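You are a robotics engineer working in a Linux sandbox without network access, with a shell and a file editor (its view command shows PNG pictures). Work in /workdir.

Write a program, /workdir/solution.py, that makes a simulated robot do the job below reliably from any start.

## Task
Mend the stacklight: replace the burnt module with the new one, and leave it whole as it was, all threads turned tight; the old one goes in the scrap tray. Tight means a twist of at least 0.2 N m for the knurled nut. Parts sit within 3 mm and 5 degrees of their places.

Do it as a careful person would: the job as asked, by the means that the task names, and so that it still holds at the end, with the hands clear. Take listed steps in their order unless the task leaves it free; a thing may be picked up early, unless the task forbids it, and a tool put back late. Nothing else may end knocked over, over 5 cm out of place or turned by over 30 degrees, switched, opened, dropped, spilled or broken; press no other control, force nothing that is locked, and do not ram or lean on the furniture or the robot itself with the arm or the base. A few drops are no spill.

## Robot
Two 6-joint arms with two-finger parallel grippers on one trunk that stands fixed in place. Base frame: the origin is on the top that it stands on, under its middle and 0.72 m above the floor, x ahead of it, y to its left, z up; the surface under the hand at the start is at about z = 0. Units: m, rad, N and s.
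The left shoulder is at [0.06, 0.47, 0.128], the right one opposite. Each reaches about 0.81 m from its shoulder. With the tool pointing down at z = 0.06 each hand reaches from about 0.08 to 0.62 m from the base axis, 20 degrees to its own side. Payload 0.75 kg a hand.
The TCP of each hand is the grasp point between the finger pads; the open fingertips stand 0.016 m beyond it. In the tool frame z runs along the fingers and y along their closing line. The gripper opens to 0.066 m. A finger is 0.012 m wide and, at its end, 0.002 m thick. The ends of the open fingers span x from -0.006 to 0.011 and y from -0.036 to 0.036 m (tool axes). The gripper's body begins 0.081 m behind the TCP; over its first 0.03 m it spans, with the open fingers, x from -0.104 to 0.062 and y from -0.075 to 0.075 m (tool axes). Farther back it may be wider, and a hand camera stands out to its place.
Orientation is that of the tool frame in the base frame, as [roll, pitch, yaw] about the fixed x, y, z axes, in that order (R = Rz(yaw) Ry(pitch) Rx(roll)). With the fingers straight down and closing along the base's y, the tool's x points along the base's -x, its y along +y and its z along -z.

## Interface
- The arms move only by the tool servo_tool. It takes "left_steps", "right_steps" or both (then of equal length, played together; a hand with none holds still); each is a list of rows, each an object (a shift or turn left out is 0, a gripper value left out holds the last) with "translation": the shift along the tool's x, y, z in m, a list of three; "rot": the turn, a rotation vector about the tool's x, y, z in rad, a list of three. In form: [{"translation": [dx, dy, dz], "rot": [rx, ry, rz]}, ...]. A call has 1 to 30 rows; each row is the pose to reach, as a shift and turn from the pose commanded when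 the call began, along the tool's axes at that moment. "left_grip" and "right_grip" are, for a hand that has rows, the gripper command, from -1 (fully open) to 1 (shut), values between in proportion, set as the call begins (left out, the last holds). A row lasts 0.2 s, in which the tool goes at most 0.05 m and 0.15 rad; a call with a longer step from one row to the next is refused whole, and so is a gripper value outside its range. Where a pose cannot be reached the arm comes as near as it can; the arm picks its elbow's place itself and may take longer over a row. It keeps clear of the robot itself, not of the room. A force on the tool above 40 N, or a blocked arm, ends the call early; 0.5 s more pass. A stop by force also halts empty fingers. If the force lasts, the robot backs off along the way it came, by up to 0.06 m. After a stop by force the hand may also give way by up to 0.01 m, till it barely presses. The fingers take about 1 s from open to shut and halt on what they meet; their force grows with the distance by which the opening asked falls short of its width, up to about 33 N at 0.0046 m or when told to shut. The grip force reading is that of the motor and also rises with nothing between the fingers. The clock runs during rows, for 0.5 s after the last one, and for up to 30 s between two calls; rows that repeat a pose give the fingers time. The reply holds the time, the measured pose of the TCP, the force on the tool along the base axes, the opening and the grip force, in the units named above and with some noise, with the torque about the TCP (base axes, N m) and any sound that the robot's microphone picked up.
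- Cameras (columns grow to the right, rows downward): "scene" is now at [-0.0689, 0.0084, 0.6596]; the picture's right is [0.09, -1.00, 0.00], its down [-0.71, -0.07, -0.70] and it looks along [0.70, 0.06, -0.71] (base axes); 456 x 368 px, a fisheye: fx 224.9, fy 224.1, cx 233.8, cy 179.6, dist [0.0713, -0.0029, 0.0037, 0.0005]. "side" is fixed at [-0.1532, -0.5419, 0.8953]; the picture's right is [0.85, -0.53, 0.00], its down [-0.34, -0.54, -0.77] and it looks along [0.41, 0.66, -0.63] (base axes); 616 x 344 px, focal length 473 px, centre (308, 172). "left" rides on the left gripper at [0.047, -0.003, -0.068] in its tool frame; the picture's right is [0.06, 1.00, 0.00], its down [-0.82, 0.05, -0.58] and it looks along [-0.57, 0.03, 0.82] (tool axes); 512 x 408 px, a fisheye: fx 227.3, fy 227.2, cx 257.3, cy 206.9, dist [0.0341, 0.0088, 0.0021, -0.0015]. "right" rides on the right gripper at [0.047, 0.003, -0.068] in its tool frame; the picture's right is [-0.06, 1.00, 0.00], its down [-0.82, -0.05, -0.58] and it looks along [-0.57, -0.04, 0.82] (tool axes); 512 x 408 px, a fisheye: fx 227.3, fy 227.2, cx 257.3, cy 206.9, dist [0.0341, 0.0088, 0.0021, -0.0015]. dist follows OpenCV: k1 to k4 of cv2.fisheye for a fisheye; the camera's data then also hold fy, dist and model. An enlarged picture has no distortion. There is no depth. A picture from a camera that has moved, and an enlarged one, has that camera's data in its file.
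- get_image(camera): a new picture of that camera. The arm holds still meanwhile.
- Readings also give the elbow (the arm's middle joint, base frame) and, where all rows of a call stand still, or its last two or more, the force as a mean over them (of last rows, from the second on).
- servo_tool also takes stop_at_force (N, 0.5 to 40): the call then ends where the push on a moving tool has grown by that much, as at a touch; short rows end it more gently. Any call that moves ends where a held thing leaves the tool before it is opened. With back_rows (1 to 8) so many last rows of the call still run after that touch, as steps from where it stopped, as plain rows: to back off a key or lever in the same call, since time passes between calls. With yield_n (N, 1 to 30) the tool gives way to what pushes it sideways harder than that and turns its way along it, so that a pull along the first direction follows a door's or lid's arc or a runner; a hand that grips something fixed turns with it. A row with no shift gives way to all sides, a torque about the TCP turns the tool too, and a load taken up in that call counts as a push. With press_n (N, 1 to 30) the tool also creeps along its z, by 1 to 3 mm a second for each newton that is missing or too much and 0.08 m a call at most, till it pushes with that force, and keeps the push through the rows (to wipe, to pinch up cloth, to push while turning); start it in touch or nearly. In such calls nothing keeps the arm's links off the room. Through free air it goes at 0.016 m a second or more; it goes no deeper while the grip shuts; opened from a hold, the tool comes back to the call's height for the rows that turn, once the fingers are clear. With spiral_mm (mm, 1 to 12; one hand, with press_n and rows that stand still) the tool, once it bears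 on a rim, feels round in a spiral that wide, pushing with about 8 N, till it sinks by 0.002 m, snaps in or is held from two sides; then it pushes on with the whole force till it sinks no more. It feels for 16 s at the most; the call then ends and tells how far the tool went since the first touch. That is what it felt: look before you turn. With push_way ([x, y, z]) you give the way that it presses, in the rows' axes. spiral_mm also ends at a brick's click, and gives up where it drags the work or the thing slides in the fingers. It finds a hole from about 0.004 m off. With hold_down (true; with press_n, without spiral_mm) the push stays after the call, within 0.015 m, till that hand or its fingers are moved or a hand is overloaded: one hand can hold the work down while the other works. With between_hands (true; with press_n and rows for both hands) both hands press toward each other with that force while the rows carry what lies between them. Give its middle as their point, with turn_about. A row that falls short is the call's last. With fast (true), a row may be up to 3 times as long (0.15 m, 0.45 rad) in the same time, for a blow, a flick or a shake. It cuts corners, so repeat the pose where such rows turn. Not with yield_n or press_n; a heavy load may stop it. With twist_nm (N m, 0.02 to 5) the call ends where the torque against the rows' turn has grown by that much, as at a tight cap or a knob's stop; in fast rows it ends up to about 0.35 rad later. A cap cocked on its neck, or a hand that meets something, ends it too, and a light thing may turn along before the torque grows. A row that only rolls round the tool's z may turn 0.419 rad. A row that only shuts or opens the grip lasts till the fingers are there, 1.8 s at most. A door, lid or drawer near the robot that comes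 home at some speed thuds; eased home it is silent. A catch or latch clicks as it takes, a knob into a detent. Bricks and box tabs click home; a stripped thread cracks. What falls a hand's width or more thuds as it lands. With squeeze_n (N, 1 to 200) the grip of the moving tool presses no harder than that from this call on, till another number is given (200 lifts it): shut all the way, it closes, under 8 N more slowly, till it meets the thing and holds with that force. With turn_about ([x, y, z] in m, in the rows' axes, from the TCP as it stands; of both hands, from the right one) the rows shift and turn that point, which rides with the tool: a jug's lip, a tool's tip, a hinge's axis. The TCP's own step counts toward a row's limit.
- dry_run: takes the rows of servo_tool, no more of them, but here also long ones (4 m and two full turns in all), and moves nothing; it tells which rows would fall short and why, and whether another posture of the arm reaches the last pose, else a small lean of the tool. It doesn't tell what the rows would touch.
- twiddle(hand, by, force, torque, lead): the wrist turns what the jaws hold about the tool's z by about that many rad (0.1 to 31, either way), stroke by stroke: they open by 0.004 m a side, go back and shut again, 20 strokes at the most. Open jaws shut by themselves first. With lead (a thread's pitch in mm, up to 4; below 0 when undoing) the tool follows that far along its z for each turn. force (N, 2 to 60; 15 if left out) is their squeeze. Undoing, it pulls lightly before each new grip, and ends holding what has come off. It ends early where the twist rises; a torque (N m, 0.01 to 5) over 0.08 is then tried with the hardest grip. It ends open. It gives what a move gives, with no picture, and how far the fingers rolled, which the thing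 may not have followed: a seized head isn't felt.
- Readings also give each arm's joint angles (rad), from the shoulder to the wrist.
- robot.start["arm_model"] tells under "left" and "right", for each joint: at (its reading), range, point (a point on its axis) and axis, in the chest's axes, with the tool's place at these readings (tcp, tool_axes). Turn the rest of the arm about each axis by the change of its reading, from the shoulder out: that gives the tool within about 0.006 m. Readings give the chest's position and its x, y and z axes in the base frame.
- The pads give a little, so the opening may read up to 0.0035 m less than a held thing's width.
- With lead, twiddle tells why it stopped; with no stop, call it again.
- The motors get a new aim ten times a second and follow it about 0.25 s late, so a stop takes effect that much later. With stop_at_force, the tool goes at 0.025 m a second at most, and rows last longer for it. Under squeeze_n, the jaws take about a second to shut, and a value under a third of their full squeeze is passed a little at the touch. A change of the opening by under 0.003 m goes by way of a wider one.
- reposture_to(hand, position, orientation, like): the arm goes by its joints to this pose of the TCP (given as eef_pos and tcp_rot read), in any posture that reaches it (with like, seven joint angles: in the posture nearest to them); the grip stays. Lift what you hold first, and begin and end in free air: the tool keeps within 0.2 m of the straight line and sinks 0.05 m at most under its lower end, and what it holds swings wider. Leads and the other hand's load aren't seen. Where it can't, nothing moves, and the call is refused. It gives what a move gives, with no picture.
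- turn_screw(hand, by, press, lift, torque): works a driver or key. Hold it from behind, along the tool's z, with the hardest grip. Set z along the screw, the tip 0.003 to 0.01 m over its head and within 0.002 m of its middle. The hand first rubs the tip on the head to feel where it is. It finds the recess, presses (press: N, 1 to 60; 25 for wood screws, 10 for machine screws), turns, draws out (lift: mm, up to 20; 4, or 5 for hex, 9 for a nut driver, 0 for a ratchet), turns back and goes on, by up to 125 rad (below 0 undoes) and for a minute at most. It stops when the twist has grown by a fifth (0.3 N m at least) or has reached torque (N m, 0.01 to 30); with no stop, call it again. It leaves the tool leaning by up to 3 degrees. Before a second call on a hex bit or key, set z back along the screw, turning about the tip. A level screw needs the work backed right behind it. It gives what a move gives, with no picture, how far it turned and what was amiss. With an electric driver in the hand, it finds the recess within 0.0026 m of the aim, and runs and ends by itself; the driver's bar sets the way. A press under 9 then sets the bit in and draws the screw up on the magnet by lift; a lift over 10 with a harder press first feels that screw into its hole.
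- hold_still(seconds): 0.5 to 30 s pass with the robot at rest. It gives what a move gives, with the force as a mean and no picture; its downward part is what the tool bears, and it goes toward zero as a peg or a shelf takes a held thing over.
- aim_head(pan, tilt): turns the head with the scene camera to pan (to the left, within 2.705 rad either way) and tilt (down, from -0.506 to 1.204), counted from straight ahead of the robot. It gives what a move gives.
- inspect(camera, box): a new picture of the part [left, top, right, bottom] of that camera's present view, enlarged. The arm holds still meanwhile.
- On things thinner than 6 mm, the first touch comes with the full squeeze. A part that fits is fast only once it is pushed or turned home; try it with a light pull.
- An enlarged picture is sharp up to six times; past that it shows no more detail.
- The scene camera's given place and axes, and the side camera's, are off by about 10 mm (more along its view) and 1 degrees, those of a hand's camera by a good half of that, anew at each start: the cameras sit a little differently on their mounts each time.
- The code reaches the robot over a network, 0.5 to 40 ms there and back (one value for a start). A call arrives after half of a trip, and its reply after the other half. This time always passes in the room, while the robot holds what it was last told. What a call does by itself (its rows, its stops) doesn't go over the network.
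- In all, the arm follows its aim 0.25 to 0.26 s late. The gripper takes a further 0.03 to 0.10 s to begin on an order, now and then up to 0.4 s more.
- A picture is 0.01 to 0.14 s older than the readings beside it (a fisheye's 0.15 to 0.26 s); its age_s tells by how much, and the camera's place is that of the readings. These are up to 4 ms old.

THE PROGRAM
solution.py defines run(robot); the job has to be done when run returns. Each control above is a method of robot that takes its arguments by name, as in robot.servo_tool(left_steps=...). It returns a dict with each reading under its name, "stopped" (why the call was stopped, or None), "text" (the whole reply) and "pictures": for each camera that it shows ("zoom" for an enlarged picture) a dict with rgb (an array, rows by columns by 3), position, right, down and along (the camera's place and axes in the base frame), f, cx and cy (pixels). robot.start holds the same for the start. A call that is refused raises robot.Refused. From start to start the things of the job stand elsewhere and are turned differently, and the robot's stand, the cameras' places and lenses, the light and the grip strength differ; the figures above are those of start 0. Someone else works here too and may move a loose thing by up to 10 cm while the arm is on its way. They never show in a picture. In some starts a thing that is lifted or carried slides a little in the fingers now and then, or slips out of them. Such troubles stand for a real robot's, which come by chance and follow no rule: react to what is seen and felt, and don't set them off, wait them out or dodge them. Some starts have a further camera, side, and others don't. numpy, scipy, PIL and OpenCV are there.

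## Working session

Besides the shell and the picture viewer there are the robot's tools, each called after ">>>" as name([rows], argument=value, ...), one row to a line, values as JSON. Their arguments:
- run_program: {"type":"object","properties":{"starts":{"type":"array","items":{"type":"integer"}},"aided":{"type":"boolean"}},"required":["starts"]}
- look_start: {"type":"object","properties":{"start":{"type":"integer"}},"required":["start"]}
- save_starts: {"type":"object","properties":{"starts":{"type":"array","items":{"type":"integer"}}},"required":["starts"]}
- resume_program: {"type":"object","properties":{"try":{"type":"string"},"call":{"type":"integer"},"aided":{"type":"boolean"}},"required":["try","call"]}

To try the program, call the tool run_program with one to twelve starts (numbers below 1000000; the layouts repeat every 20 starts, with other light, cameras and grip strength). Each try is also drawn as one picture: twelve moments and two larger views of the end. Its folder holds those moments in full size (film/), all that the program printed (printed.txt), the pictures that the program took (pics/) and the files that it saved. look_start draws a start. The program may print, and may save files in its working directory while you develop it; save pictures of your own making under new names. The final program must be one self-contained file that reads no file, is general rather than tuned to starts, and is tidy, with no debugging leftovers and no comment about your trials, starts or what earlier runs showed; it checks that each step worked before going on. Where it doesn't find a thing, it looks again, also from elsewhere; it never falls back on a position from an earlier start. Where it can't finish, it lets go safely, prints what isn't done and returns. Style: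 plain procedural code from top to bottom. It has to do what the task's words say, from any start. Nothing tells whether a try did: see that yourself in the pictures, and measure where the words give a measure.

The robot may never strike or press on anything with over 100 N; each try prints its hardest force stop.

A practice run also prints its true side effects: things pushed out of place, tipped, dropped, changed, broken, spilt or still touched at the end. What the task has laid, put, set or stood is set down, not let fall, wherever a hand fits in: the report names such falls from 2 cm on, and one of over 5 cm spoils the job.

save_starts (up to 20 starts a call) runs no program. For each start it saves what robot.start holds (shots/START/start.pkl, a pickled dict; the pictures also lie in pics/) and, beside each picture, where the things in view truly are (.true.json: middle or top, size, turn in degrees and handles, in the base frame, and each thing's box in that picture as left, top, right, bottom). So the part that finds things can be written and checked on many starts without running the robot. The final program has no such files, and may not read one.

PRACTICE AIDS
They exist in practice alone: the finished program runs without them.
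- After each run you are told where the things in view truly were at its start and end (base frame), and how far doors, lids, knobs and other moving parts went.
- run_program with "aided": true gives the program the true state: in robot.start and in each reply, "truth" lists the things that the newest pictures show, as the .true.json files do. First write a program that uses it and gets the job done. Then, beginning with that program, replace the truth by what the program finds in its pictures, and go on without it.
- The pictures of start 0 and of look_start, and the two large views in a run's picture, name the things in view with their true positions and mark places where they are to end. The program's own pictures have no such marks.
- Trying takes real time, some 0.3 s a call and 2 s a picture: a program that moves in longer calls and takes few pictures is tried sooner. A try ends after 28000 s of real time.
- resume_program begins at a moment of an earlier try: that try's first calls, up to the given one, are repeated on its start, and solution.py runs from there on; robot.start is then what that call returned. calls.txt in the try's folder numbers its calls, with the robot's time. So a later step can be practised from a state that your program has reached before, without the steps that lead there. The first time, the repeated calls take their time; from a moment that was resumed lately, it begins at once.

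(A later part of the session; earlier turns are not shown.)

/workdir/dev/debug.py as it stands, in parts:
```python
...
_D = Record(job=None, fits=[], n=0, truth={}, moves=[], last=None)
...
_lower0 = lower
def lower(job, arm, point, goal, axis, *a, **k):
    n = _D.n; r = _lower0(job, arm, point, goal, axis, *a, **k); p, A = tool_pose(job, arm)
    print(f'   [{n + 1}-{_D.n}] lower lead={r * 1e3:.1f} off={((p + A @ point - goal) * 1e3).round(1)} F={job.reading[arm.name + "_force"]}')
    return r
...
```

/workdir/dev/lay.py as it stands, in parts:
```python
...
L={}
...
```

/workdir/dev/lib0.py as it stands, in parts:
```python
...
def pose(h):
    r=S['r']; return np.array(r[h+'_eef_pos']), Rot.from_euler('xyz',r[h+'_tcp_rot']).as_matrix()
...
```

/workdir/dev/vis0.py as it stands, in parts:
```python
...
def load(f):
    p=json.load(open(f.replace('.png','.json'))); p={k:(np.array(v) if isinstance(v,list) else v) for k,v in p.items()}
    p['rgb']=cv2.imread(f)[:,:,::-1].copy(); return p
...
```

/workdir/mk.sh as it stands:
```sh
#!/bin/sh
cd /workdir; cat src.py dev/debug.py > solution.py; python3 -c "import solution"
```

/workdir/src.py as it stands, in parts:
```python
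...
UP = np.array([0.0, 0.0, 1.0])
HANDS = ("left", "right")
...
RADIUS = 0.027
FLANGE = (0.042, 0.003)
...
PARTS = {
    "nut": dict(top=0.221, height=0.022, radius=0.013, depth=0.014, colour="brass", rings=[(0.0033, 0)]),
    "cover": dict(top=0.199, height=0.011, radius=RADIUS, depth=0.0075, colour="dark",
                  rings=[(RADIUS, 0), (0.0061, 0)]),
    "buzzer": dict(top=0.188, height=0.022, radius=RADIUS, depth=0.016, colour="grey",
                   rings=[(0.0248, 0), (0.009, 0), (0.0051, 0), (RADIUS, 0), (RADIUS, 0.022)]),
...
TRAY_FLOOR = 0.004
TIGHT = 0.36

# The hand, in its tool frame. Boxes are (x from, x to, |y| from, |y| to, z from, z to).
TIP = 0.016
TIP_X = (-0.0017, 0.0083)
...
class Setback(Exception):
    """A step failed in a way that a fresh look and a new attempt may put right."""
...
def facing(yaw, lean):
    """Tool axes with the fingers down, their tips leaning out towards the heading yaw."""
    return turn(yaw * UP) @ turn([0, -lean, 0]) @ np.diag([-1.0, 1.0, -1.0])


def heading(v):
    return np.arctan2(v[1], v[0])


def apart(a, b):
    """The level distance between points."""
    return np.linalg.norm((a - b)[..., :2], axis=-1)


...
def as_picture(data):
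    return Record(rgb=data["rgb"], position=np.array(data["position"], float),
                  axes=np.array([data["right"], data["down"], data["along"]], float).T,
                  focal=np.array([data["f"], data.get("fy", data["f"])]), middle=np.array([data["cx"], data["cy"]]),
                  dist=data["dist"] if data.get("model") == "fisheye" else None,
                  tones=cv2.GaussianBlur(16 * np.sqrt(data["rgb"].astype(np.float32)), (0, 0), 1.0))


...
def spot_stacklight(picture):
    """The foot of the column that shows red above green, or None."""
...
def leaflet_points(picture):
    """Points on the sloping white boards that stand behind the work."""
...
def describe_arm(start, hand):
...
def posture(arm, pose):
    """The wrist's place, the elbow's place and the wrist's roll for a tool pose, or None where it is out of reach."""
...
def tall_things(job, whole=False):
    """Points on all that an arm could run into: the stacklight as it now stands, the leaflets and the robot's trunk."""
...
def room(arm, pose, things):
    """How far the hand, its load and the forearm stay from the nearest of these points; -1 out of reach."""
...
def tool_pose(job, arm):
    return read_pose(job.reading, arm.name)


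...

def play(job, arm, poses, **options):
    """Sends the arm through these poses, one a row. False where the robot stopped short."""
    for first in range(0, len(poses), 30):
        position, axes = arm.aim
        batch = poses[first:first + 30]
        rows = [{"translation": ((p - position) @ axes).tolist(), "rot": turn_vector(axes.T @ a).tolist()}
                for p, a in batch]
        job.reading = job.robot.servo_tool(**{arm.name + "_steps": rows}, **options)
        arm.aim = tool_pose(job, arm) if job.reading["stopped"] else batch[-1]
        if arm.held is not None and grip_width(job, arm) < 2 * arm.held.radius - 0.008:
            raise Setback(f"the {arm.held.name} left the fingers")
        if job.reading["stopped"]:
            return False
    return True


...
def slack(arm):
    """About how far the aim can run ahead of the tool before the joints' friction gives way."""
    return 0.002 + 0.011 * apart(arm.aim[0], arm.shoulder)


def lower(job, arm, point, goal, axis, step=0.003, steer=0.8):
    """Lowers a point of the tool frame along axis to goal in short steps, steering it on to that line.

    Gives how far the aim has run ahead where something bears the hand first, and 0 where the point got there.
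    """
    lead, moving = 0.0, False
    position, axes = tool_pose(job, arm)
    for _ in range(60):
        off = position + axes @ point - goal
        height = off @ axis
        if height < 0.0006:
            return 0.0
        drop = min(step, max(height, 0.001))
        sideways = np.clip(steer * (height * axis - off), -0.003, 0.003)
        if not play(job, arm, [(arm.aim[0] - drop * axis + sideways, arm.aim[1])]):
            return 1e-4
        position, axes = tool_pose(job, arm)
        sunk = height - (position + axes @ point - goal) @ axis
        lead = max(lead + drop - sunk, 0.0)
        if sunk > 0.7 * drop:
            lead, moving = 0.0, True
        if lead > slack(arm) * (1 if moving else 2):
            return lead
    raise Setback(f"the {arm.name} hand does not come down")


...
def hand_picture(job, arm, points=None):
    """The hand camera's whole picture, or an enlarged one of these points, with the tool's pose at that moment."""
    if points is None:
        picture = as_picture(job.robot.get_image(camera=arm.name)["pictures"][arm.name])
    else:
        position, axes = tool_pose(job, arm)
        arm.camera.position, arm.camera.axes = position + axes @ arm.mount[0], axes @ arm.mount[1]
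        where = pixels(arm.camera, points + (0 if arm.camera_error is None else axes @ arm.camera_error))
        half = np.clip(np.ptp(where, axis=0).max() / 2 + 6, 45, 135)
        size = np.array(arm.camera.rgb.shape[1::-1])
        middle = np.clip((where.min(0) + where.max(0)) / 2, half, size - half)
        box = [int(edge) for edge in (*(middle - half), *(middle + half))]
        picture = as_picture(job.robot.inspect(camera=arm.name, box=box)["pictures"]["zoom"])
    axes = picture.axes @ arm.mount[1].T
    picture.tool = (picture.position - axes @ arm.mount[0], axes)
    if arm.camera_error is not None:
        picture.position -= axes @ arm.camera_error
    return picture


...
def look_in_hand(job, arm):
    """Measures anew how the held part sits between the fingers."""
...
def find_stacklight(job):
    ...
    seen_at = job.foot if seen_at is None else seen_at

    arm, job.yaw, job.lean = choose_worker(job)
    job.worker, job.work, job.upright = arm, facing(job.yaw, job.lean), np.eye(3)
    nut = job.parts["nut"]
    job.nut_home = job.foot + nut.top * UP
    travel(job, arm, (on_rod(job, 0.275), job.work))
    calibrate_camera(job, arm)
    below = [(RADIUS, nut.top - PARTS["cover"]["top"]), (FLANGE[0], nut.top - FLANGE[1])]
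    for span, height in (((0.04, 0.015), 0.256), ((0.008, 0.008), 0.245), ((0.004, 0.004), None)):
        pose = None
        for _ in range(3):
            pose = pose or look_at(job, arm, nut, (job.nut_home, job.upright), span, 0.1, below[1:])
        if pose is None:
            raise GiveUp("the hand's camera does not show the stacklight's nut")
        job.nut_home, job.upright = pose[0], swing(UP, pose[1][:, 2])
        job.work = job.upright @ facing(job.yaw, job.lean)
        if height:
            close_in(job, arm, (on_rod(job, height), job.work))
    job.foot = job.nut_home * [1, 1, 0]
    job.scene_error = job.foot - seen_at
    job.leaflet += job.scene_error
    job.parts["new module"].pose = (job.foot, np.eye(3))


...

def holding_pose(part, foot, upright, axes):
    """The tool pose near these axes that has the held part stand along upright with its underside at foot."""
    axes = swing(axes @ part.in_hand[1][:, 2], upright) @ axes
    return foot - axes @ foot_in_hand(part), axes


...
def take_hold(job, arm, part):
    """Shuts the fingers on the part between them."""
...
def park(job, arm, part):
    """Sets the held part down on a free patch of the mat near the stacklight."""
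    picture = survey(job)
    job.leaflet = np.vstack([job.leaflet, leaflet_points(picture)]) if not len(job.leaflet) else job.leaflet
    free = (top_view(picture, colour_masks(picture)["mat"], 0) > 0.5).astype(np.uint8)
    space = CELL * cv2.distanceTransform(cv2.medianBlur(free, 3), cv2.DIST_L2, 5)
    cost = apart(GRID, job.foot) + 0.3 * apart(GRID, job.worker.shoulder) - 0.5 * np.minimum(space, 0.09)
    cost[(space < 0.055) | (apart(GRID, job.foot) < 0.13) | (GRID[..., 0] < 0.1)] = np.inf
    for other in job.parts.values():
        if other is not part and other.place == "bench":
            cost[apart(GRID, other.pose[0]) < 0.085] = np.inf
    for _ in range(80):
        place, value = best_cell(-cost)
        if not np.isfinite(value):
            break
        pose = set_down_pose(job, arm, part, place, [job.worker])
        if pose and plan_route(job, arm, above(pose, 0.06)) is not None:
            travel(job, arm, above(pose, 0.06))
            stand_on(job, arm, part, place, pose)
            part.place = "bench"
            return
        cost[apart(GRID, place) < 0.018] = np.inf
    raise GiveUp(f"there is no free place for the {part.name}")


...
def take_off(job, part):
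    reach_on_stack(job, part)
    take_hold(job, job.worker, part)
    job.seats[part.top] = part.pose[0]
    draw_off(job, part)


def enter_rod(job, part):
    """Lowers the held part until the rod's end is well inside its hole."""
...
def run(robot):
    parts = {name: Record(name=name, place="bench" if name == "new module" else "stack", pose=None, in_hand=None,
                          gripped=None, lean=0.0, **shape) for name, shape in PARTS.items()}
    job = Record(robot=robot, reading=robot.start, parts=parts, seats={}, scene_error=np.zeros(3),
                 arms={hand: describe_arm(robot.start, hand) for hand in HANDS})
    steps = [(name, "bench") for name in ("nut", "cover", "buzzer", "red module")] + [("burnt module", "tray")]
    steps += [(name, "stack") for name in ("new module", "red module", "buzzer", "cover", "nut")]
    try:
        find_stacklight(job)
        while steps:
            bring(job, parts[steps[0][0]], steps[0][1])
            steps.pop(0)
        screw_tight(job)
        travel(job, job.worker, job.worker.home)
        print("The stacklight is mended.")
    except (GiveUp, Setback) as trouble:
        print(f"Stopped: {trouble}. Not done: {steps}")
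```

```bash
cd /workdir && python3 - <<'E'
s=open('src.py').read()
def rep(a,b,n=1):
    global s
    assert s.count(a)==n,(a,s.count(a))
    s=s.replace(a,b)
rep('''    """The hand camera's whole picture, or an enlarged one of these points, with the tool's pose at that moment."""
''','''    """The hand camera's whole picture, or an enlarged one of these points, once the arm has come to rest."""
    job.reading = job.robot.hold_still(seconds=0.6)
''')
rep('''    lead, moving = 0.0, False
    position, axes = tool_pose(job, arm)
''','''    lead, friction = 0.0, max(upthrust(job, arm), 3.0)
    position, axes = tool_pose(job, arm)
''')
rep('''        lead = max(lead + drop - sunk, 0.0)
        if sunk > 0.7 * drop:
            lead, moving = 0.0, True
        if lead > slack(arm) * (1 if moving else 2):
            return lead
''','''        lead = max(lead + drop - sunk, 1e-4)
        push = upthrust(job, arm) - friction
        if push > TOUCH or lead > 3 * slack(arm):
            return lead
        if push < TOUCH / 3 and sunk > 0.7 * drop:
            lead = 0.0
''')
rep('''def play(job, arm, poses, **options):''','''def upthrust(job, arm):
    """The upward force on the tool, with the joints' friction in it."""
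    return job.reading[arm.name + "_force"][2]


def play(job, arm, poses, **options):''')
rep('''TIGHT = 0.36
''','''TIGHT = 0.36
TOUCH = 5.0
''')
rep('''    job.leaflet = np.vstack([job.leaflet, leaflet_points(picture)]) if not len(job.leaflet) else job.leaflet
''','')
rep('''    below = [(RADIUS, nut.top - PARTS["cover"]["top"]), (FLANGE[0], nut.top - FLANGE[1])]
''','''    flange = [(FLANGE[0], nut.top - FLANGE[1])]
''')
rep('span, 0.1, below[1:])','span, 0.1, flange)')
rep('''    job.parts["new module"].pose = (job.foot, np.eye(3))
''','''    for part in job.parts.values():
        part.pose = (job.foot, np.eye(3))
''')
rep('place="bench" if name == "new module" else "stack"','place="unknown" if name == "new module" else "stack"')
rep('''            part.place = "bench"


def bring''','''            part.place = "unknown"


def bring''')
rep('''    take_hold(job, job.worker, part)
    job.seats[part.top] = part.pose[0]
''','''    take_hold(job, job.worker, part)
    look_in_hand(job, job.worker)
    if not part.depth - 0.004 < grip_depth(part) < part.height - 0.0012:
        raise Setback(f"the fingers hold the {part.name} too high or too low")
    job.seats[part.top] = part.pose[0]
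''')
rep('''def holding_pose(''','''def grip_depth(part):
    """How far the fingertips reach below a held part's top."""
    centre, axes = part.in_hand
    return max((centre - [x, 0, TIP]) @ axes[:, 2] for x in TIP_X)


def holding_pose(''')
open('src.py','w').write(s)
s=open('dev/debug.py').read()
rep('''n = _D.n; r = _lower0(''','''n = _D.n; f0 = upthrust(job, arm); r = _lower0(''')
rep('''lower lead={r * 1e3:.1f}''','''lower f0={f0} lead={r * 1e3:.1f}''')
open('dev/debug.py','w').write(s)
E
./mk.sh
```

```text
(no output)
```

>>> run_program(starts=[0], aided=true)

```text
start 0: the program ran to its end; ended at 245 s after 215 calls; force stops 0; side effects: tw burnt is still touched; picture: runs/017_start0/film.png
truly, at the start (base frame, m): green module middle [0.266, 0.14, 0.086], turned -90.0 degrees; new module middle [0.15, 0.075, 0.016], turned 59.0 degrees; red module middle [0.266, 0.14, 0.15], turned -90.0 degrees; buzzer module middle [0.266, 0.14, 0.177], turned -90.0 degrees; stacklight cover middle [0.266, 0.14, 0.193], turned -90.0 degrees; knurled nut middle [0.266, 0.14, 0.21], turned -90.0 degrees; burnt module middle [0.266, 0.14, 0.118], turned -90.0 degrees; scrap tray top [0.341, -0.015, 0.004], turned -90.0 degrees; thumb nut middle [0.216, -0.43, 0.011], turned -90.0 degrees; flanged bush middle [0.241, -0.348, 0.018], turned -90.0 degrees; flanged bush middle [0.241, -0.292, 0.018], turned -90.0 degrees; ring gear middle [0.386, -0.27, 0.012], turned -90.0 degrees; gear set leaflet middle [0.615, -0.49, 0.133], turned -90.0 degrees; flanged bush middle [0.241, -0.236, 0.018], turned -90.0 degrees; flanged bush middle [0.241, -0.18, 0.018], turned -90.0 degrees; stacklight leaflet middle [0.559, 0.063, 0.133], turned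 -90.0 degrees
truly, at the end (base frame, m): green module middle [0.266, 0.14, 0.086], turned -90.0 degrees; new module middle [0.15, 0.075, 0.016], turned 59.0 degrees; red module middle [0.101, 0.277, 0.016], turned -109.0 degrees; buzzer module middle [0.107, 0.184, 0.011], turned -111.0 degrees; stacklight cover middle [0.314, 0.283, 0.006], turned -66.0 degrees; knurled nut middle [0.185, 0.29, 0.011], turned 153.0 degrees; burnt module middle [0.264, 0.139, 0.248], turned -90.0 degrees; scrap tray top [0.341, -0.015, 0.004], turned -90.0 degrees; scrap tray middle [0.341, -0.015, 0.018], turned -90.0 degrees; thumb nut middle [0.216, -0.43, 0.011], turned -90.0 degrees; flanged bush middle [0.241, -0.348, 0.018], turned -90.0 degrees; stacklight leaflet middle [0.559, 0.063, 0.133], turned -90.0 degrees; socket middle [0.016, 0.08, 0.014], turned -96.0 degrees; flanged bush middle [0.241, -0.292, 0.018], turned -90.0 degrees; ring gear middle [0.386, -0.27, 0.012], turned -90.0 degrees; gear set leaflet middle [0.615, -0.49, 0.133], turned -90.0 degrees
=0.86 d=[-0.7 -0.2  0.5] tilt=[ 0.2 -0.3] hand=[ 2.4  0.1 -0. ] true [0.265, 0.14, 0.177] yaw -90.0 tilt 0 err [-0.4 -1.5  0.5]
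   [146] look buzzer q=0.89 d=[-0.4 -0.5  0.1] tilt=[ 0.2 -0.4] hand=[2.4 0.1 0. ] true [0.265, 0.141, 0.246] yaw -90.0 tilt 0 err [-0.9 -1.2 -0.1]
[146] t=176.4 park left buzzer
   [150] look buzzer q=0.90 d=[-0.8 -0.6 -0.1] tilt=[-0.8 -0.2] hand=[2.3 0.1 0.1] true [0.111, 0.184, 0.073] yaw -110.0 tilt 1 err [-1.7 -1.8  0. ]
   [152-158] lower f0=3.9 lead=2.2 off=[-0.4 -0.5 20.3] F=[-1.2, 1.5, 15.4]
[160] t=190.5 take_off red module
   [163] look red module q=0.88 d=[-0.2 -0.4 -0.5] tilt=[-0.4  0.9] hand=[-0.5 -0.3 90. ] true [0.266, 0.14, 0.15] yaw -90.0 tilt 0 err [-0.8 -1.3 -0.7]
   [166] look red module q=0.90 d=[-0.2  0.3  0.7] tilt=[-0.   0.2] hand=[ 3.4  0.8 28.5] true [0.266, 0.14, 0.15] yaw -90.0 tilt 0 err [-1.  -1.1  0. ]
   [167-175] lower f0=3.8 lead=0.0 off=[-0.1 -0.3 -0.5] F=[0.0, 0.4, 3.4]
   [178] look red module q=0.81 d=[-0.4 -0.8  0.4] tilt=[0.2 0.2] hand=[ 1.9  0.1 -4.9] true [0.265, 0.139, 0.15] yaw -90.0 tilt 0 err [-0.6 -1.   0.3]
   [181] look red module q=0.74 d=[-0.5 -0.7 -0.1] tilt=[-0.2  0.7] hand=[ 1.9  0.1 -4.9] true [0.265, 0.14, 0.247] yaw -90.0 tilt 1 err [-0.4 -1.1  0.5]
[181] t=210.5 park left red module
   [185] look red module q=0.92 d=[-0.7 -0.5 -0.1] tilt=[-0.6 -2.3] hand=[ 1.8  0.1 -4.9] true [0.105, 0.277, 0.075] yaw -109.0 tilt 2 err [-1.4 -2.   0.1]
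   [187-193] lower f0=4.7 lead=0.7 off=[-0.4 -0.4 20.3] F=[-1.1, 2.8, 14.1]
[195] t=225.0 take_off burnt module
   [198] look burnt module q=0.86 d=[-0.4 -0.5 -0.9] tilt=[-0.4  0.7] hand=[ -0.5   0.6 121.7] true [0.266, 0.14, 0.118] yaw -90.0 tilt 0 err [-0.9 -1.3 -1.1]
   [201] look burnt module q=0.79 d=[ 0.1 -0.1  0.8] tilt=[-0.4  0.6] hand=[ 3.5 -0.8 28.7] true [0.266, 0.14, 0.118] yaw -90.0 tilt 0 err [-0.7 -1.4 -0.3]
   [202-208] lower f0=5.2 lead=0.0 off=[-0.   0.1  0.2] F=[-0.3, -0.2, 4.4]
   [211] look burnt module q=0.81 d=[-0.5 -0.3  0.6] tilt=[-0.1  0.1] hand=[2.  0.  3.8] true [0.265, 0.14, 0.118] yaw -90.0 tilt 0 err [-0.3 -1.7 -0. ]
   [214] look burnt module q=0.90 d=[-0.4 -0.6  0.8] tilt=[ 0.5 -0.8] hand=[2.1 0.  3.7] true [0.264, 0.139, 0.248] yaw -90.0 tilt 1 err [-0.4 -0.9  0.5]
[214] t=245.0 scrap left burnt module
Stopped: the scrap tray is out of reach. Not done: [('burnt module', 'tray'), ('new module', 'stack'), ('red module', 'stack'), ('buzzer', 'stack'), ('cover', 'stack'), ('nut', 'stack')]
END t 245.0 calls 215
```

```bash
cd /workdir && cat dev/t10.py; cat dev/lay.py; python3 - <<'E'
import sys; sys.path.insert(0,'dev')
from lay import L
for s in range(20):
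    l=L[s]; print(s,{k:v for k,v in l.items() if k in('green module','new module','scrap tray')})
E
```

```text
import sys; sys.path.insert(0,'/workdir')
from src import *
import pickle,time
from lay import L
np.set_printoptions(precision=3,suppress=True,linewidth=200)
for s in range(20):
    st=pickle.load(open(f'shots/{s}/start.pkl','rb')); pic=as_picture(st['pictures']['scene']); T=L[s]
    parts = {name: Record(name=name, place="bench" if name == "new module" else "stack", pose=None, in_hand=None,gripped=None, lean=0.0, **shape) for name, shape in PARTS.items()}
    job=Record(parts=parts,arms={h:describe_arm(st,h) for h in HANDS},upright=np.eye(3))
    foot=spot_stacklight(pic); true=np.array(T['knurled nut'][0]['centre'])*[1,1,0]; e=true-foot
    pic.position+=e; job.foot=true; job.leaflet=leaflet_points(pic); tray=spot_tray(pic); new=parts['new module']; new.pose=(true,np.eye(3))
    c=spot_part(job,pic,new); tn=np.array(T['new module'][0]['centre'])
    job.worker,job.yaw,job.lean=choose_worker(job); job.work=facing(job.yaw,job.lean); job.nut_home=true+0.221*UP
    sp=stroke_span(job)
    for n in ('nut','cover','buzzer','red module','burnt module'): parts[n].place='x'
    new.pose=(tn+0.016*UP,np.eye(3)); t=time.time(); o=plan_pick(job,new,pic); arm,axes,lean=o[0]; g=grip_pose(new,new.pose,axes)
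    arm.aim=over_stack(job) if arm is job.worker else arm.home; t1=time.time()-t; t=time.time(); r=plan_route(job,arm,above(g,0.062))
    print(s,'e',(e*1e3)[:2].round(),'tray',None if tray is None else ((tray-T['scrap tray'][0].get('top',T['scrap tray'][0].get('centre')))*1e3)[:2].round(),'new',[((x-tn)*1e3)[:2].round() for x in c],job.worker.name,np.degrees([job.yaw,job.lean]),np.round(sp,1),'| pick',arm.name,round(np.degrees(lean)),'roll %.1f'%posture(arm,g).roll,'gap %.3f'%room(arm,g,tall_things(job)),'route',None if r is None else len(r),'%.1f %.1f'%(t1,time.time()-t))
import json,glob,pickle,numpy as np
L={}
for s in range(20):
    T={}
    for f in glob.glob(f'shots/{s}/pics/*.true.json'):
        for t in json.load(open(f))['things']:
            T.setdefault(t['name'],[])
            if t not in T[t['name']] and all(np.linalg.norm(np.array(t.get('centre',t.get('top')))-np.array(u.get('centre',u.get('top'))))>0.002 for u in T[t['name']]): T[t['name']].append(t)
    L[s]=T
if __name__=='__main__':
  for s,T in L.items():
    st=pickle.load(open(f'shots/{s}/start.pkl','rb'))
    g=lambda n:(T[n][0].get('centre',T[n][0].get('top'))[:2],T[n][0]['yaw']) if n in T else None
    print(s,'stack',g('knurled nut')[0],'new',g('new module'),'tray',g('scrap tray'),'leaf',g('stacklight leaflet'),'L',np.round(st['left_eef_pos'],2),'R',np.round(st['right_eef_pos'],2), 'sock',[ (n,g(n)[0]) for n in T if 'sock' in n])
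  print(set(n for T in L.values() for n in T))
0 {'green module': [{'name': 'green module', 'centre': [0.266, 0.14, 0.086], 'size': [0.054, 0.054, 0.032], 'yaw': -90.0, 'tilt': 0, 'foot_top_z': [0.07, 0.102], 'box': [292, 219, 315, 234]}], 'new module': [{'name': 'new module', 'centre': [0.15, 0.075, 0.016], 'size': [0.054, 0.054, 0.032], 'yaw': 59.0, 'tilt': 0, 'foot_top_z': [0.0, 0.032], 'box': [263, 266, 287, 293]}], 'scrap tray': [{'name': 'scrap tray', 'top': [0.341, -0.015, 0.004], 'size': [0.112, 0.102], 'yaw': -90.0}]}
1 {'green module': [{'name': 'green module', 'centre': [0.266, 0.24, 0.086], 'size': [0.054, 0.054, 0.032], 'yaw': -90.0, 'tilt': 0, 'foot_top_z': [0.07, 0.102], 'box': [254, 189, 274, 203]}], 'new module': [{'name': 'new module', 'centre': [0.301, 0.299, 0.016], 'size': [0.054, 0.054, 0.032], 'yaw': -46.0, 'tilt': 0, 'foot_top_z': [0.0, 0.032], 'box': [273, 190, 279, 208]}], 'scrap tray': [{'name': 'scrap tray', 'top': [0.341, 0.085, 0.004], 'size': [0.112, 0.102], 'yaw': -90.0}, {'name': 'scrap tray', 'centre': [0.341, 0.085, 0.018], 'size': [0.12, 0.11, 0.035], 'yaw': -90.0, 'tilt': 0, 'foot_top_z': [0.0, 0.035], 'box': [287, 215, 342, 261]}]}
2 {'green module': [{'name': 'green module', 'centre': [0.266, 0.14, 0.086], 'size': [0.054, 0.054, 0.032], 'yaw': -90.0, 'tilt': 0, 'foot_top_z': [0.07, 0.102], 'box': [304, 149, 320, 160]}], 'new module': [{'name': 'new module', 'centre': [0.322, 0.098, 0.016], 'size': [0.054, 0.054, 0.032], 'yaw': 20.0, 'tilt': 0, 'foot_top_z': [0.0, 0.032], 'box': [323, 161, 339, 179]}], 'scrap tray': [{'name': 'scrap tray', 'top': [0.192, -0.009, 0.004], 'size': [0.112, 0.102], 'yaw': 148.0}]}
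3 {'green module': [{'name': 'green module', 'centre': [0.266, 0.14, 0.086], 'size': [0.054, 0.054, 0.032], 'yaw': -90.0, 'tilt': 0, 'foot_top_z': [0.07, 0.102], 'box': [236, 199, 259, 214]}], 'new module': [{'name': 'new module', 'centre': [0.118, 0.053, 0.016], 'size': [0.054, 0.054, 0.032], 'yaw': 31.0, 'tilt': 0, 'foot_top_z': [0.0, 0.032], 'box': [204, 260, 230, 288]}], 'scrap tray': [{'name': 'scrap tray', 'top': [0.274, -0.011, 0.004], 'size': [0.112, 0.102], 'yaw': 11.0}]}
4 {'green module': [{'name': 'green module', 'centre': [0.266, 0.14, 0.086], 'size': [0.054, 0.054, 0.032], 'yaw': -90.0, 'tilt': 0, 'foot_top_z': [0.07, 0.102], 'box': [254, 198, 276, 213]}], 'new module': [{'name': 'new module', 'centre': [0.21, 0.098, 0.016], 'size': [0.054, 0.054, 0.032], 'yaw': 39.0, 'tilt': 0, 'foot_top_z': [0.0, 0.032], 'box': [243, 227, 266, 251]}], 'scrap tray': [{'name': 'scrap tray', 'top': [0.341, -0.015, 0.004], 'size': [0.112, 0.102], 'yaw': -90.0}]}
5 {'green module': [{'name': 'green module', 'centre': [0.266, 0.24, 0.086], 'size': [0.054, 0.054, 0.032], 'yaw': -90.0, 'tilt': 0, 'foot_top_z': [0.07, 0.102], 'box': [311, 197, 331, 210]}], 'new module': [{'name': 'new module', 'centre': [0.17, 0.055, 0.016], 'size': [0.054, 0.054, 0.032], 'yaw': 20.0, 'tilt': 0, 'foot_top_z': [0.0, 0.032], 'box': [328, 265, 350, 291]}], 'scrap tray': [{'name': 'scrap tray', 'top': [0.317, 0.122, 0.004], 'size': [0.112, 0.102], 'yaw': 180.0}, {'name': 'scrap tray', 'centre': [0.317, 0.122, 0.018], 'size': [0.12, 0.11, 0.035], 'yaw': 180.0, 'tilt': 0, 'foot_top_z': [0.0, 0.035], 'box': [335, 209, 393, 258]}]}
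6 {'green module': [{'name': 'green module', 'centre': [0.266, 0.14, 0.086], 'size': [0.054, 0.054, 0.032], 'yaw': -90.0, 'tilt': 0, 'foot_top_z': [0.07, 0.102], 'box': [244, 220, 261, 234]}], 'new module': [{'name': 'new module', 'centre': [0.289, 0.237, 0.016], 'size': [0.054, 0.054, 0.032], 'yaw': 167.0, 'tilt': 0, 'foot_top_z': [0.0, 0.032], 'box': [228, 217, 244, 235]}], 'scrap tray': [{'name': 'scrap tray', 'top': [0.341, -0.015, 0.004], 'size': [0.112, 0.102], 'yaw': -90.0}]}
7 {'green module': [{'name': 'green module', 'centre': [0.266, 0.14, 0.086], 'size': [0.054, 0.054, 0.032], 'yaw': -90.0, 'tilt': 0, 'foot_top_z': [0.07, 0.102], 'box': [288, 169, 306, 181]}], 'new module': [{'name': 'new module', 'centre': [0.17, 0.174, 0.016], 'size': [0.054, 0.054, 0.032], 'yaw': -106.0, 'tilt': 0, 'foot_top_z': [0.0, 0.032], 'box': [255, 178, 274, 198]}], 'scrap tray': [{'name': 'scrap tray', 'top': [0.341, -0.015, 0.004], 'size': [0.112, 0.102], 'yaw': -90.0}]}
8 {'green module': [{'name': 'green module', 'centre': [0.316, 0.24, 0.086], 'size': [0.054, 0.054, 0.032], 'yaw': -90.0, 'tilt': 0, 'foot_top_z': [0.07, 0.102], 'box': [219, 211, 241, 227]}], 'new module': [{'name': 'new module', 'centre': [0.184, 0.086, 0.016], 'size': [0.054, 0.054, 0.032], 'yaw': -101.0, 'tilt': 0, 'foot_top_z': [0.0, 0.032], 'box': [213, 278, 239, 306]}], 'scrap tray': [{'name': 'scrap tray', 'top': [0.391, 0.085, 0.004], 'size': [0.112, 0.102], 'yaw': -90.0}]}
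9 {'green module': [{'name': 'green module', 'centre': [0.316, -0.01, 0.086], 'size': [0.054, 0.054, 0.032], 'yaw': -90.0, 'tilt': 0, 'foot_top_z': [0.07, 0.102], 'box': [311, 233, 333, 247]}], 'new module': [{'name': 'new module', 'centre': [0.394, 0.034, 0.016], 'size': [0.054, 0.054, 0.032], 'yaw': 146.0, 'tilt': 0, 'foot_top_z': [0.0, 0.032], 'box': [338, 224, 359, 247]}], 'scrap tray': [{'name': 'scrap tray', 'top': [0.258, -0.129, 0.004], 'size': [0.112, 0.102], 'yaw': 88.0}, {'name': 'scrap tray', 'centre': [0.258, -0.129, 0.018], 'size': [0.12, 0.11, 0.035], 'yaw': 88.0, 'tilt': 0, 'foot_top_z': [0.0, 0.035], 'box': [278, 268, 326, 322]}]}
10 {'green module': [{'name': 'green module', 'centre': [0.316, 0.14, 0.086], 'size': [0.054, 0.054, 0.032], 'yaw': -90.0, 'tilt': 0, 'foot_top_z': [0.07, 0.102], 'box': [316, 216, 338, 232]}], 'new module': [{'name': 'new module', 'centre': [0.266, 0.197, 0.016], 'size': [0.054, 0.054, 0.032], 'yaw': -20.0, 'tilt': 0, 'foot_top_z': [0.0, 0.032], 'box': [285, 231, 307, 254]}], 'scrap tray': [{'name': 'scrap tray', 'top': [0.292, -0.009, 0.004], 'size': [0.112, 0.102], 'yaw': -49.0}]}
11 {'green module': [{'name': 'green module', 'centre': [0.266, 0.14, 0.086], 'size': [0.054, 0.054, 0.032], 'yaw': -90.0, 'tilt': 0, 'foot_top_z': [0.07, 0.102], 'box': [296, 224, 318, 239]}], 'new module': [{'name': 'new module', 'centre': [0.404, 0.161, 0.016], 'size': [0.054, 0.054, 0.032], 'yaw': 88.0, 'tilt': 0, 'foot_top_z': [0.0, 0.032], 'box': [338, 210, 358, 233]}], 'scrap tray': [{'name': 'scrap tray', 'top': [0.341, -0.015, 0.004], 'size': [0.112, 0.102], 'yaw': -90.0}]}
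12 {'green module': [{'name': 'green module', 'centre': [0.266, 0.14, 0.086], 'size': [0.054, 0.054, 0.032], 'yaw': -90.0, 'tilt': 0, 'foot_top_z': [0.07, 0.102], 'box': [255, 200, 272, 212]}], 'new module': [{'name': 'new module', 'centre': [0.17, 0.109, 0.016], 'size': [0.054, 0.054, 0.032], 'yaw': -1.0, 'tilt': 0, 'foot_top_z': [0.0, 0.032], 'box': [238, 229, 256, 248]}], 'scrap tray': [{'name': 'scrap tray', 'top': [0.341, -0.015, 0.004], 'size': [0.112, 0.102], 'yaw': -90.0}]}
13 {'green module': [{'name': 'green module', 'centre': [0.316, 0.14, 0.086], 'size': [0.054, 0.054, 0.032], 'yaw': -90.0, 'tilt': 0, 'foot_top_z': [0.07, 0.102], 'box': [269, 186, 289, 199]}], 'new module': [{'name': 'new module', 'centre': [0.265, 0.065, 0.016], 'size': [0.054, 0.054, 0.032], 'yaw': -127.0, 'tilt': 0, 'foot_top_z': [0.0, 0.032], 'box': [265, 219, 286, 242]}], 'scrap tray': [{'name': 'scrap tray', 'top': [0.391, -0.015, 0.004], 'size': [0.112, 0.102], 'yaw': -90.0}]}
14 {'green module': [{'name': 'green module', 'centre': [0.266, 0.14, 0.086], 'size': [0.054, 0.054, 0.032], 'yaw': -90.0, 'tilt': 0, 'foot_top_z': [0.07, 0.102], 'box': [316, 212, 338, 229]}], 'new module': [{'name': 'new module', 'centre': [0.206, 0.08, 0.016], 'size': [0.054, 0.054, 0.032], 'yaw': 126.0, 'tilt': 0, 'foot_top_z': [0.0, 0.032], 'box': [310, 248, 332, 273]}], 'scrap tray': [{'name': 'scrap tray', 'top': [0.341, -0.015, 0.004], 'size': [0.112, 0.102], 'yaw': -90.0}]}
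15 {'green module': [{'name': 'green module', 'centre': [0.266, 0.19, 0.086], 'size': [0.054, 0.054, 0.032], 'yaw': -90.0, 'tilt': 0, 'foot_top_z': [0.07, 0.102], 'box': [233, 212, 255, 229]}], 'new module': [{'name': 'new module', 'centre': [0.198, 0.198, 0.016], 'size': [0.054, 0.054, 0.032], 'yaw': -143.0, 'tilt': 0, 'foot_top_z': [0.0, 0.032], 'box': [210, 236, 233, 260]}], 'scrap tray': [{'name': 'scrap tray', 'top': [0.325, 0.077, 0.004], 'size': [0.112, 0.102], 'yaw': 4.0}, {'name': 'scrap tray', 'centre': [0.325, 0.077, 0.018], 'size': [0.12, 0.11, 0.035], 'yaw': 4.0, 'tilt': 0, 'foot_top_z': [0.0, 0.035], 'box': [259, 228, 321, 278]}]}
16 {'green module': [{'name': 'green module', 'centre': [0.316, 0.14, 0.086], 'size': [0.054, 0.054, 0.032], 'yaw': -90.0, 'tilt': 0, 'foot_top_z': [0.07, 0.102], 'box': [236, 212, 258, 228]}], 'new module': [{'name': 'new module', 'centre': [0.225, -0.056, 0.016], 'size': [0.054, 0.054, 0.032], 'yaw': 43.0, 'tilt': 0, 'foot_top_z': [0.0, 0.032], 'box': [259, 279, 284, 307]}], 'scrap tray': [{'name': 'scrap tray', 'top': [0.391, -0.015, 0.004], 'size': [0.112, 0.102], 'yaw': -90.0}]}
17 {'green module': [{'name': 'green module', 'centre': [0.266, 0.14, 0.086], 'size': [0.054, 0.054, 0.032], 'yaw': -90.0, 'tilt': 0, 'foot_top_z': [0.07, 0.102], 'box': [249, 209, 267, 221]}], 'new module': [{'name': 'new module', 'centre': [0.164, 0.092, 0.016], 'size': [0.054, 0.054, 0.032], 'yaw': -70.0, 'tilt': 0, 'foot_top_z': [0.0, 0.032], 'box': [237, 241, 256, 261]}], 'scrap tray': [{'name': 'scrap tray', 'top': [0.341, -0.015, 0.004], 'size': [0.112, 0.102], 'yaw': -90.0}]}
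18 {'green module': [{'name': 'green module', 'centre': [0.266, 0.14, 0.086], 'size': [0.054, 0.054, 0.032], 'yaw': -90.0, 'tilt': 0, 'foot_top_z': [0.07, 0.102], 'box': [252, 212, 274, 226]}], 'new module': [{'name': 'new module', 'centre': [0.131, 0.017, 0.016], 'size': [0.054, 0.054, 0.032], 'yaw': -179.0, 'tilt': 0, 'foot_top_z': [0.0, 0.032], 'box': [227, 274, 252, 301]}], 'scrap tray': [{'name': 'scrap tray', 'top': [0.341, -0.015, 0.004], 'size': [0.112, 0.102], 'yaw': -90.0}]}
19 {'green module': [{'name': 'green module', 'centre': [0.266, 0.19, 0.086], 'size': [0.054, 0.054, 0.032], 'yaw': -90.0, 'tilt': 0, 'foot_top_z': [0.07, 0.102], 'box': [267, 186, 287, 199]}], 'new module': [{'name': 'new module', 'centre': [0.181, -0.028, 0.016], 'size': [0.054, 0.054, 0.032], 'yaw': -177.0, 'tilt': 0, 'foot_top_z': [0.0, 0.032], 'box': [264, 258, 287, 281]}], 'scrap tray': [{'name': 'scrap tray', 'top': [0.341, 0.035, 0.004], 'size': [0.112, 0.102], 'yaw': -90.0}]}
```

View /workdir/runs/017_start0/film.png

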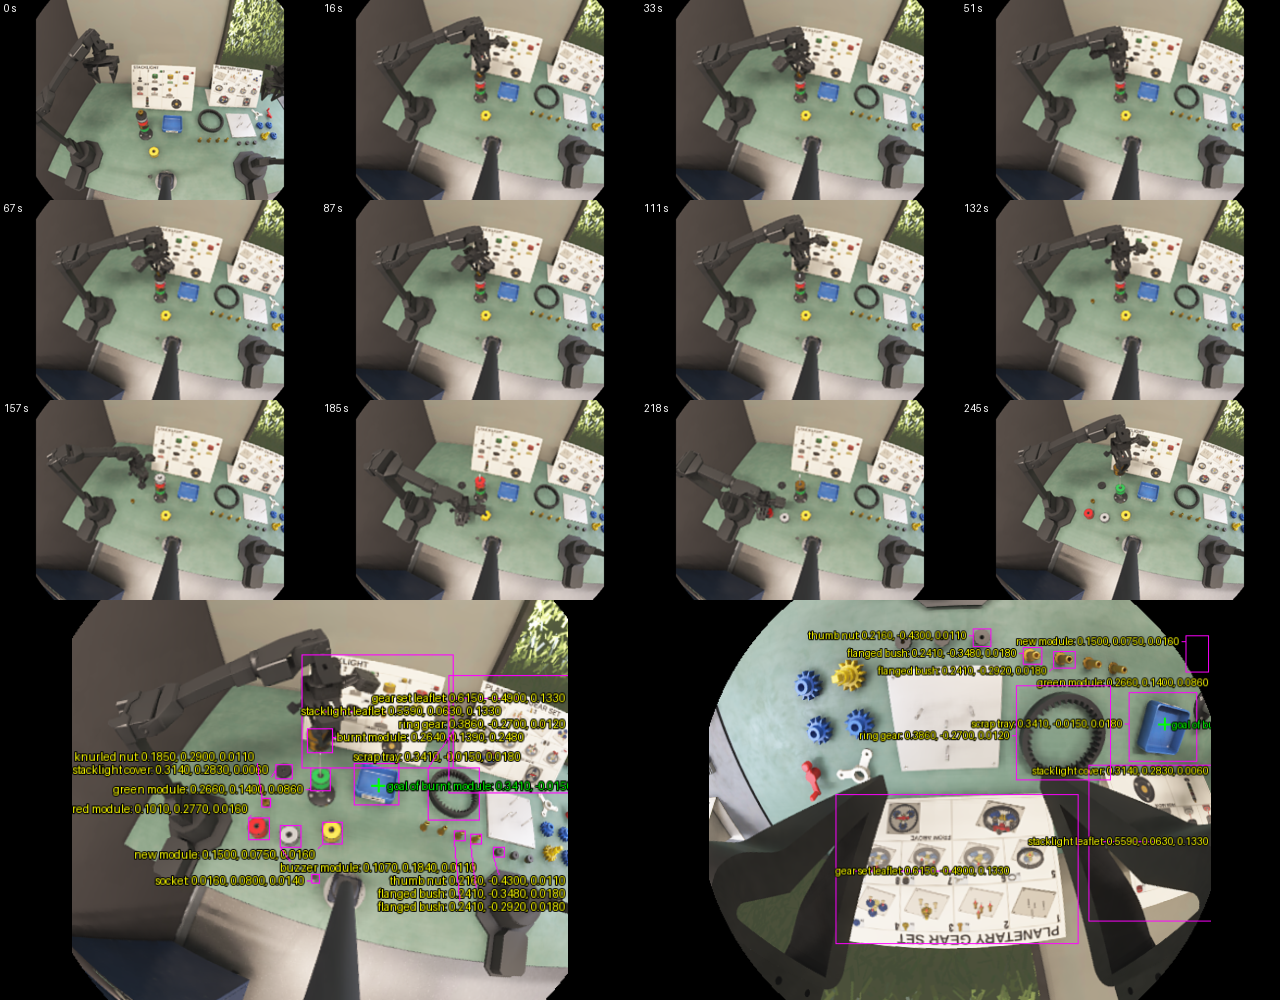

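```bash
cd /workdir && cat > dev/t11.py <<'E'
import sys; sys.path.insert(0,'/workdir')
from src import *
import pickle,time
from lay import L
np.set_printoptions(precision=3,suppress=True,linewidth=200)
for s in range(20):
    st=pickle.load(open(f'shots/{s}/start.pkl','rb')); pic=as_picture(st['pictures']['scene']); T=L[s]
    parts = {name: Record(name=name, place="x" if name != "green module" else "stack", pose=None, in_hand=None,gripped=None, lean=0.0, **shape) for name, shape in PARTS.items()}
    job=Record(parts=parts,arms={h:describe_arm(st,h) for h in HANDS},upright=np.eye(3))
    foot=spot_stacklight(pic); true=np.array(T['knurled nut'][0]['centre'])*[1,1,0]; e=true-foot
    pic.position+=e; job.foot=true; job.leaflet=leaflet_points(pic)
    t=T['scrap tray'][0]; tray=np.array(t.get('top',t.get('centre')))*[1,1,0]+0.004*UP
    out=[]
    for arm in job.arms.values():
        for lean in (0,0.26):
            pose=(tray+0.036*UP,facing(heading(tray-arm.shoulder),lean)); j=posture(arm,pose)
            out.append(round(room(arm,pose,tall_things(job)),3))
    a=job.arms['left']; j=posture(a,(tray+0.036*UP,facing(heading(tray-a.shoulder),0)))
    print(s,true[:2],tray[:2],'dist %.3f %.3f'%tuple(apart(tray,a.shoulder) for a in job.arms.values()),out,None if j is None else (j.elbow,j.wrist))
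print(a.upper,a.fore,a.length,a.shoulder)
E
python3 dev/t11.py
```

```text
0 [0.266 0.14 ] [ 0.341 -0.015] dist 0.560 0.535 [np.float64(0.004), np.float64(0.012), np.float64(0.047), np.float64(0.059)] (array([0.192, 0.242, 0.283]), array([ 0.341, -0.015,  0.24 ]))
1 [0.266 0.24 ] [0.341 0.085] dist 0.477 0.622 [np.float64(0.048), np.float64(0.035), -1.0, np.float64(0.056)] (array([0.179, 0.308, 0.359]), array([0.341, 0.085, 0.24 ]))
2 [0.266 0.14 ] [ 0.192 -0.009] dist 0.497 0.480 [np.float64(0.049), np.float64(0.03), np.float64(0.038), np.float64(0.071)] (array([0.117, 0.262, 0.345]), array([ 0.192, -0.009,  0.24 ]))
3 [0.266 0.14 ] [ 0.274 -0.011] dist 0.526 0.506 [np.float64(0.036), np.float64(0.03), np.float64(0.019), np.float64(0.051)] (array([0.157, 0.253, 0.321]), array([ 0.274, -0.011,  0.24 ]))
4 [0.266 0.14 ] [ 0.341 -0.015] dist 0.561 0.535 [np.float64(0.004), np.float64(0.012), np.float64(0.047), np.float64(0.059)] (array([0.192, 0.242, 0.283]), array([ 0.341, -0.015,  0.24 ]))
5 [0.266 0.24 ] [0.317 0.122] dist 0.433 0.645 [np.float64(0.029), np.float64(0.011), -1.0, -1.0] (array([0.16 , 0.334, 0.383]), array([0.317, 0.122, 0.24 ]))
6 [0.266 0.14 ] [ 0.341 -0.015] dist 0.561 0.535 [np.float64(0.004), np.float64(0.012), np.float64(0.042), np.float64(0.05)] (array([0.192, 0.242, 0.283]), array([ 0.341, -0.015,  0.24 ]))
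7 [0.266 0.14 ] [ 0.341 -0.015] dist 0.560 0.535 [np.float64(0.004), np.float64(0.012), np.float64(0.047), np.float64(0.059)] (array([0.192, 0.242, 0.283]), array([ 0.341, -0.015,  0.24 ]))
8 [0.316 0.24 ] [0.391 0.085] dist 0.508 0.646 [np.float64(0.042), np.float64(0.035), -1.0, -1.0] (array([0.206, 0.3  , 0.337]), array([0.391, 0.085, 0.24 ]))
9 [ 0.316 -0.01 ] [ 0.258 -0.129] dist 0.631 0.394 [-1.0, np.float64(0.001), np.float64(0.019), np.float64(0.05)] None
10 [0.316 0.14 ] [ 0.292 -0.009] dist 0.532 0.516 [np.float64(0.041), np.float64(0.017), np.float64(0.023), np.float64(0.057)] (array([0.166, 0.252, 0.315]), array([ 0.292, -0.009,  0.24 ]))
11 [0.266 0.14 ] [ 0.341 -0.015] dist 0.560 0.535 [np.float64(0.004), np.float64(0.012), np.float64(0.047), np.float64(0.059)] (array([0.192, 0.242, 0.283]), array([ 0.341, -0.015,  0.24 ]))
12 [0.266 0.14 ] [ 0.341 -0.015] dist 0.561 0.535 [np.float64(0.004), np.float64(0.012), np.float64(0.047), np.float64(0.059)] (array([0.192, 0.242, 0.283]), array([ 0.341, -0.015,  0.24 ]))
13 [0.316 0.14 ] [ 0.391 -0.015] dist 0.587 0.563 [-1.0, np.float64(0.008), np.float64(0.054), np.float64(0.064)] None
14 [0.266 0.14 ] [ 0.341 -0.015] dist 0.561 0.535 [np.float64(0.004), np.float64(0.012), np.float64(0.046), np.float64(0.059)] (array([0.192, 0.242, 0.283]), array([ 0.341, -0.015,  0.24 ]))
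15 [0.266 0.19 ] [0.325 0.077] dist 0.474 0.608 [np.float64(0.028), np.float64(0.009), -1.0, np.float64(0.015)] (array([0.171, 0.305, 0.36 ]), array([0.325, 0.077, 0.24 ]))
16 [0.316 0.14 ] [ 0.391 -0.015] dist 0.587 0.563 [-1.0, np.float64(0.008), np.float64(0.043), np.float64(0.052)] None
17 [0.266 0.14 ] [ 0.341 -0.015] dist 0.561 0.535 [np.float64(0.004), np.float64(0.012), np.float64(0.036), np.float64(0.042)] (array([0.192, 0.242, 0.283]), array([ 0.341, -0.015,  0.24 ]))
18 [0.266 0.14 ] [ 0.341 -0.015] dist 0.560 0.535 [np.float64(0.005), np.float64(0.012), np.float64(0.047), np.float64(0.059)] (array([0.192, 0.242, 0.284]), array([ 0.341, -0.015,  0.24 ]))
19 [0.266 0.19 ] [0.341 0.035] dist 0.518 0.578 [np.float64(0.03), np.float64(0.025), np.float64(0.043), np.float64(0.057)] (array([0.185, 0.276, 0.328]), array([0.341, 0.035, 0.24 ]))
0.3058637114794758 0.30003648111521375 0.19971286888931322 [0.06  0.47  0.128]
```

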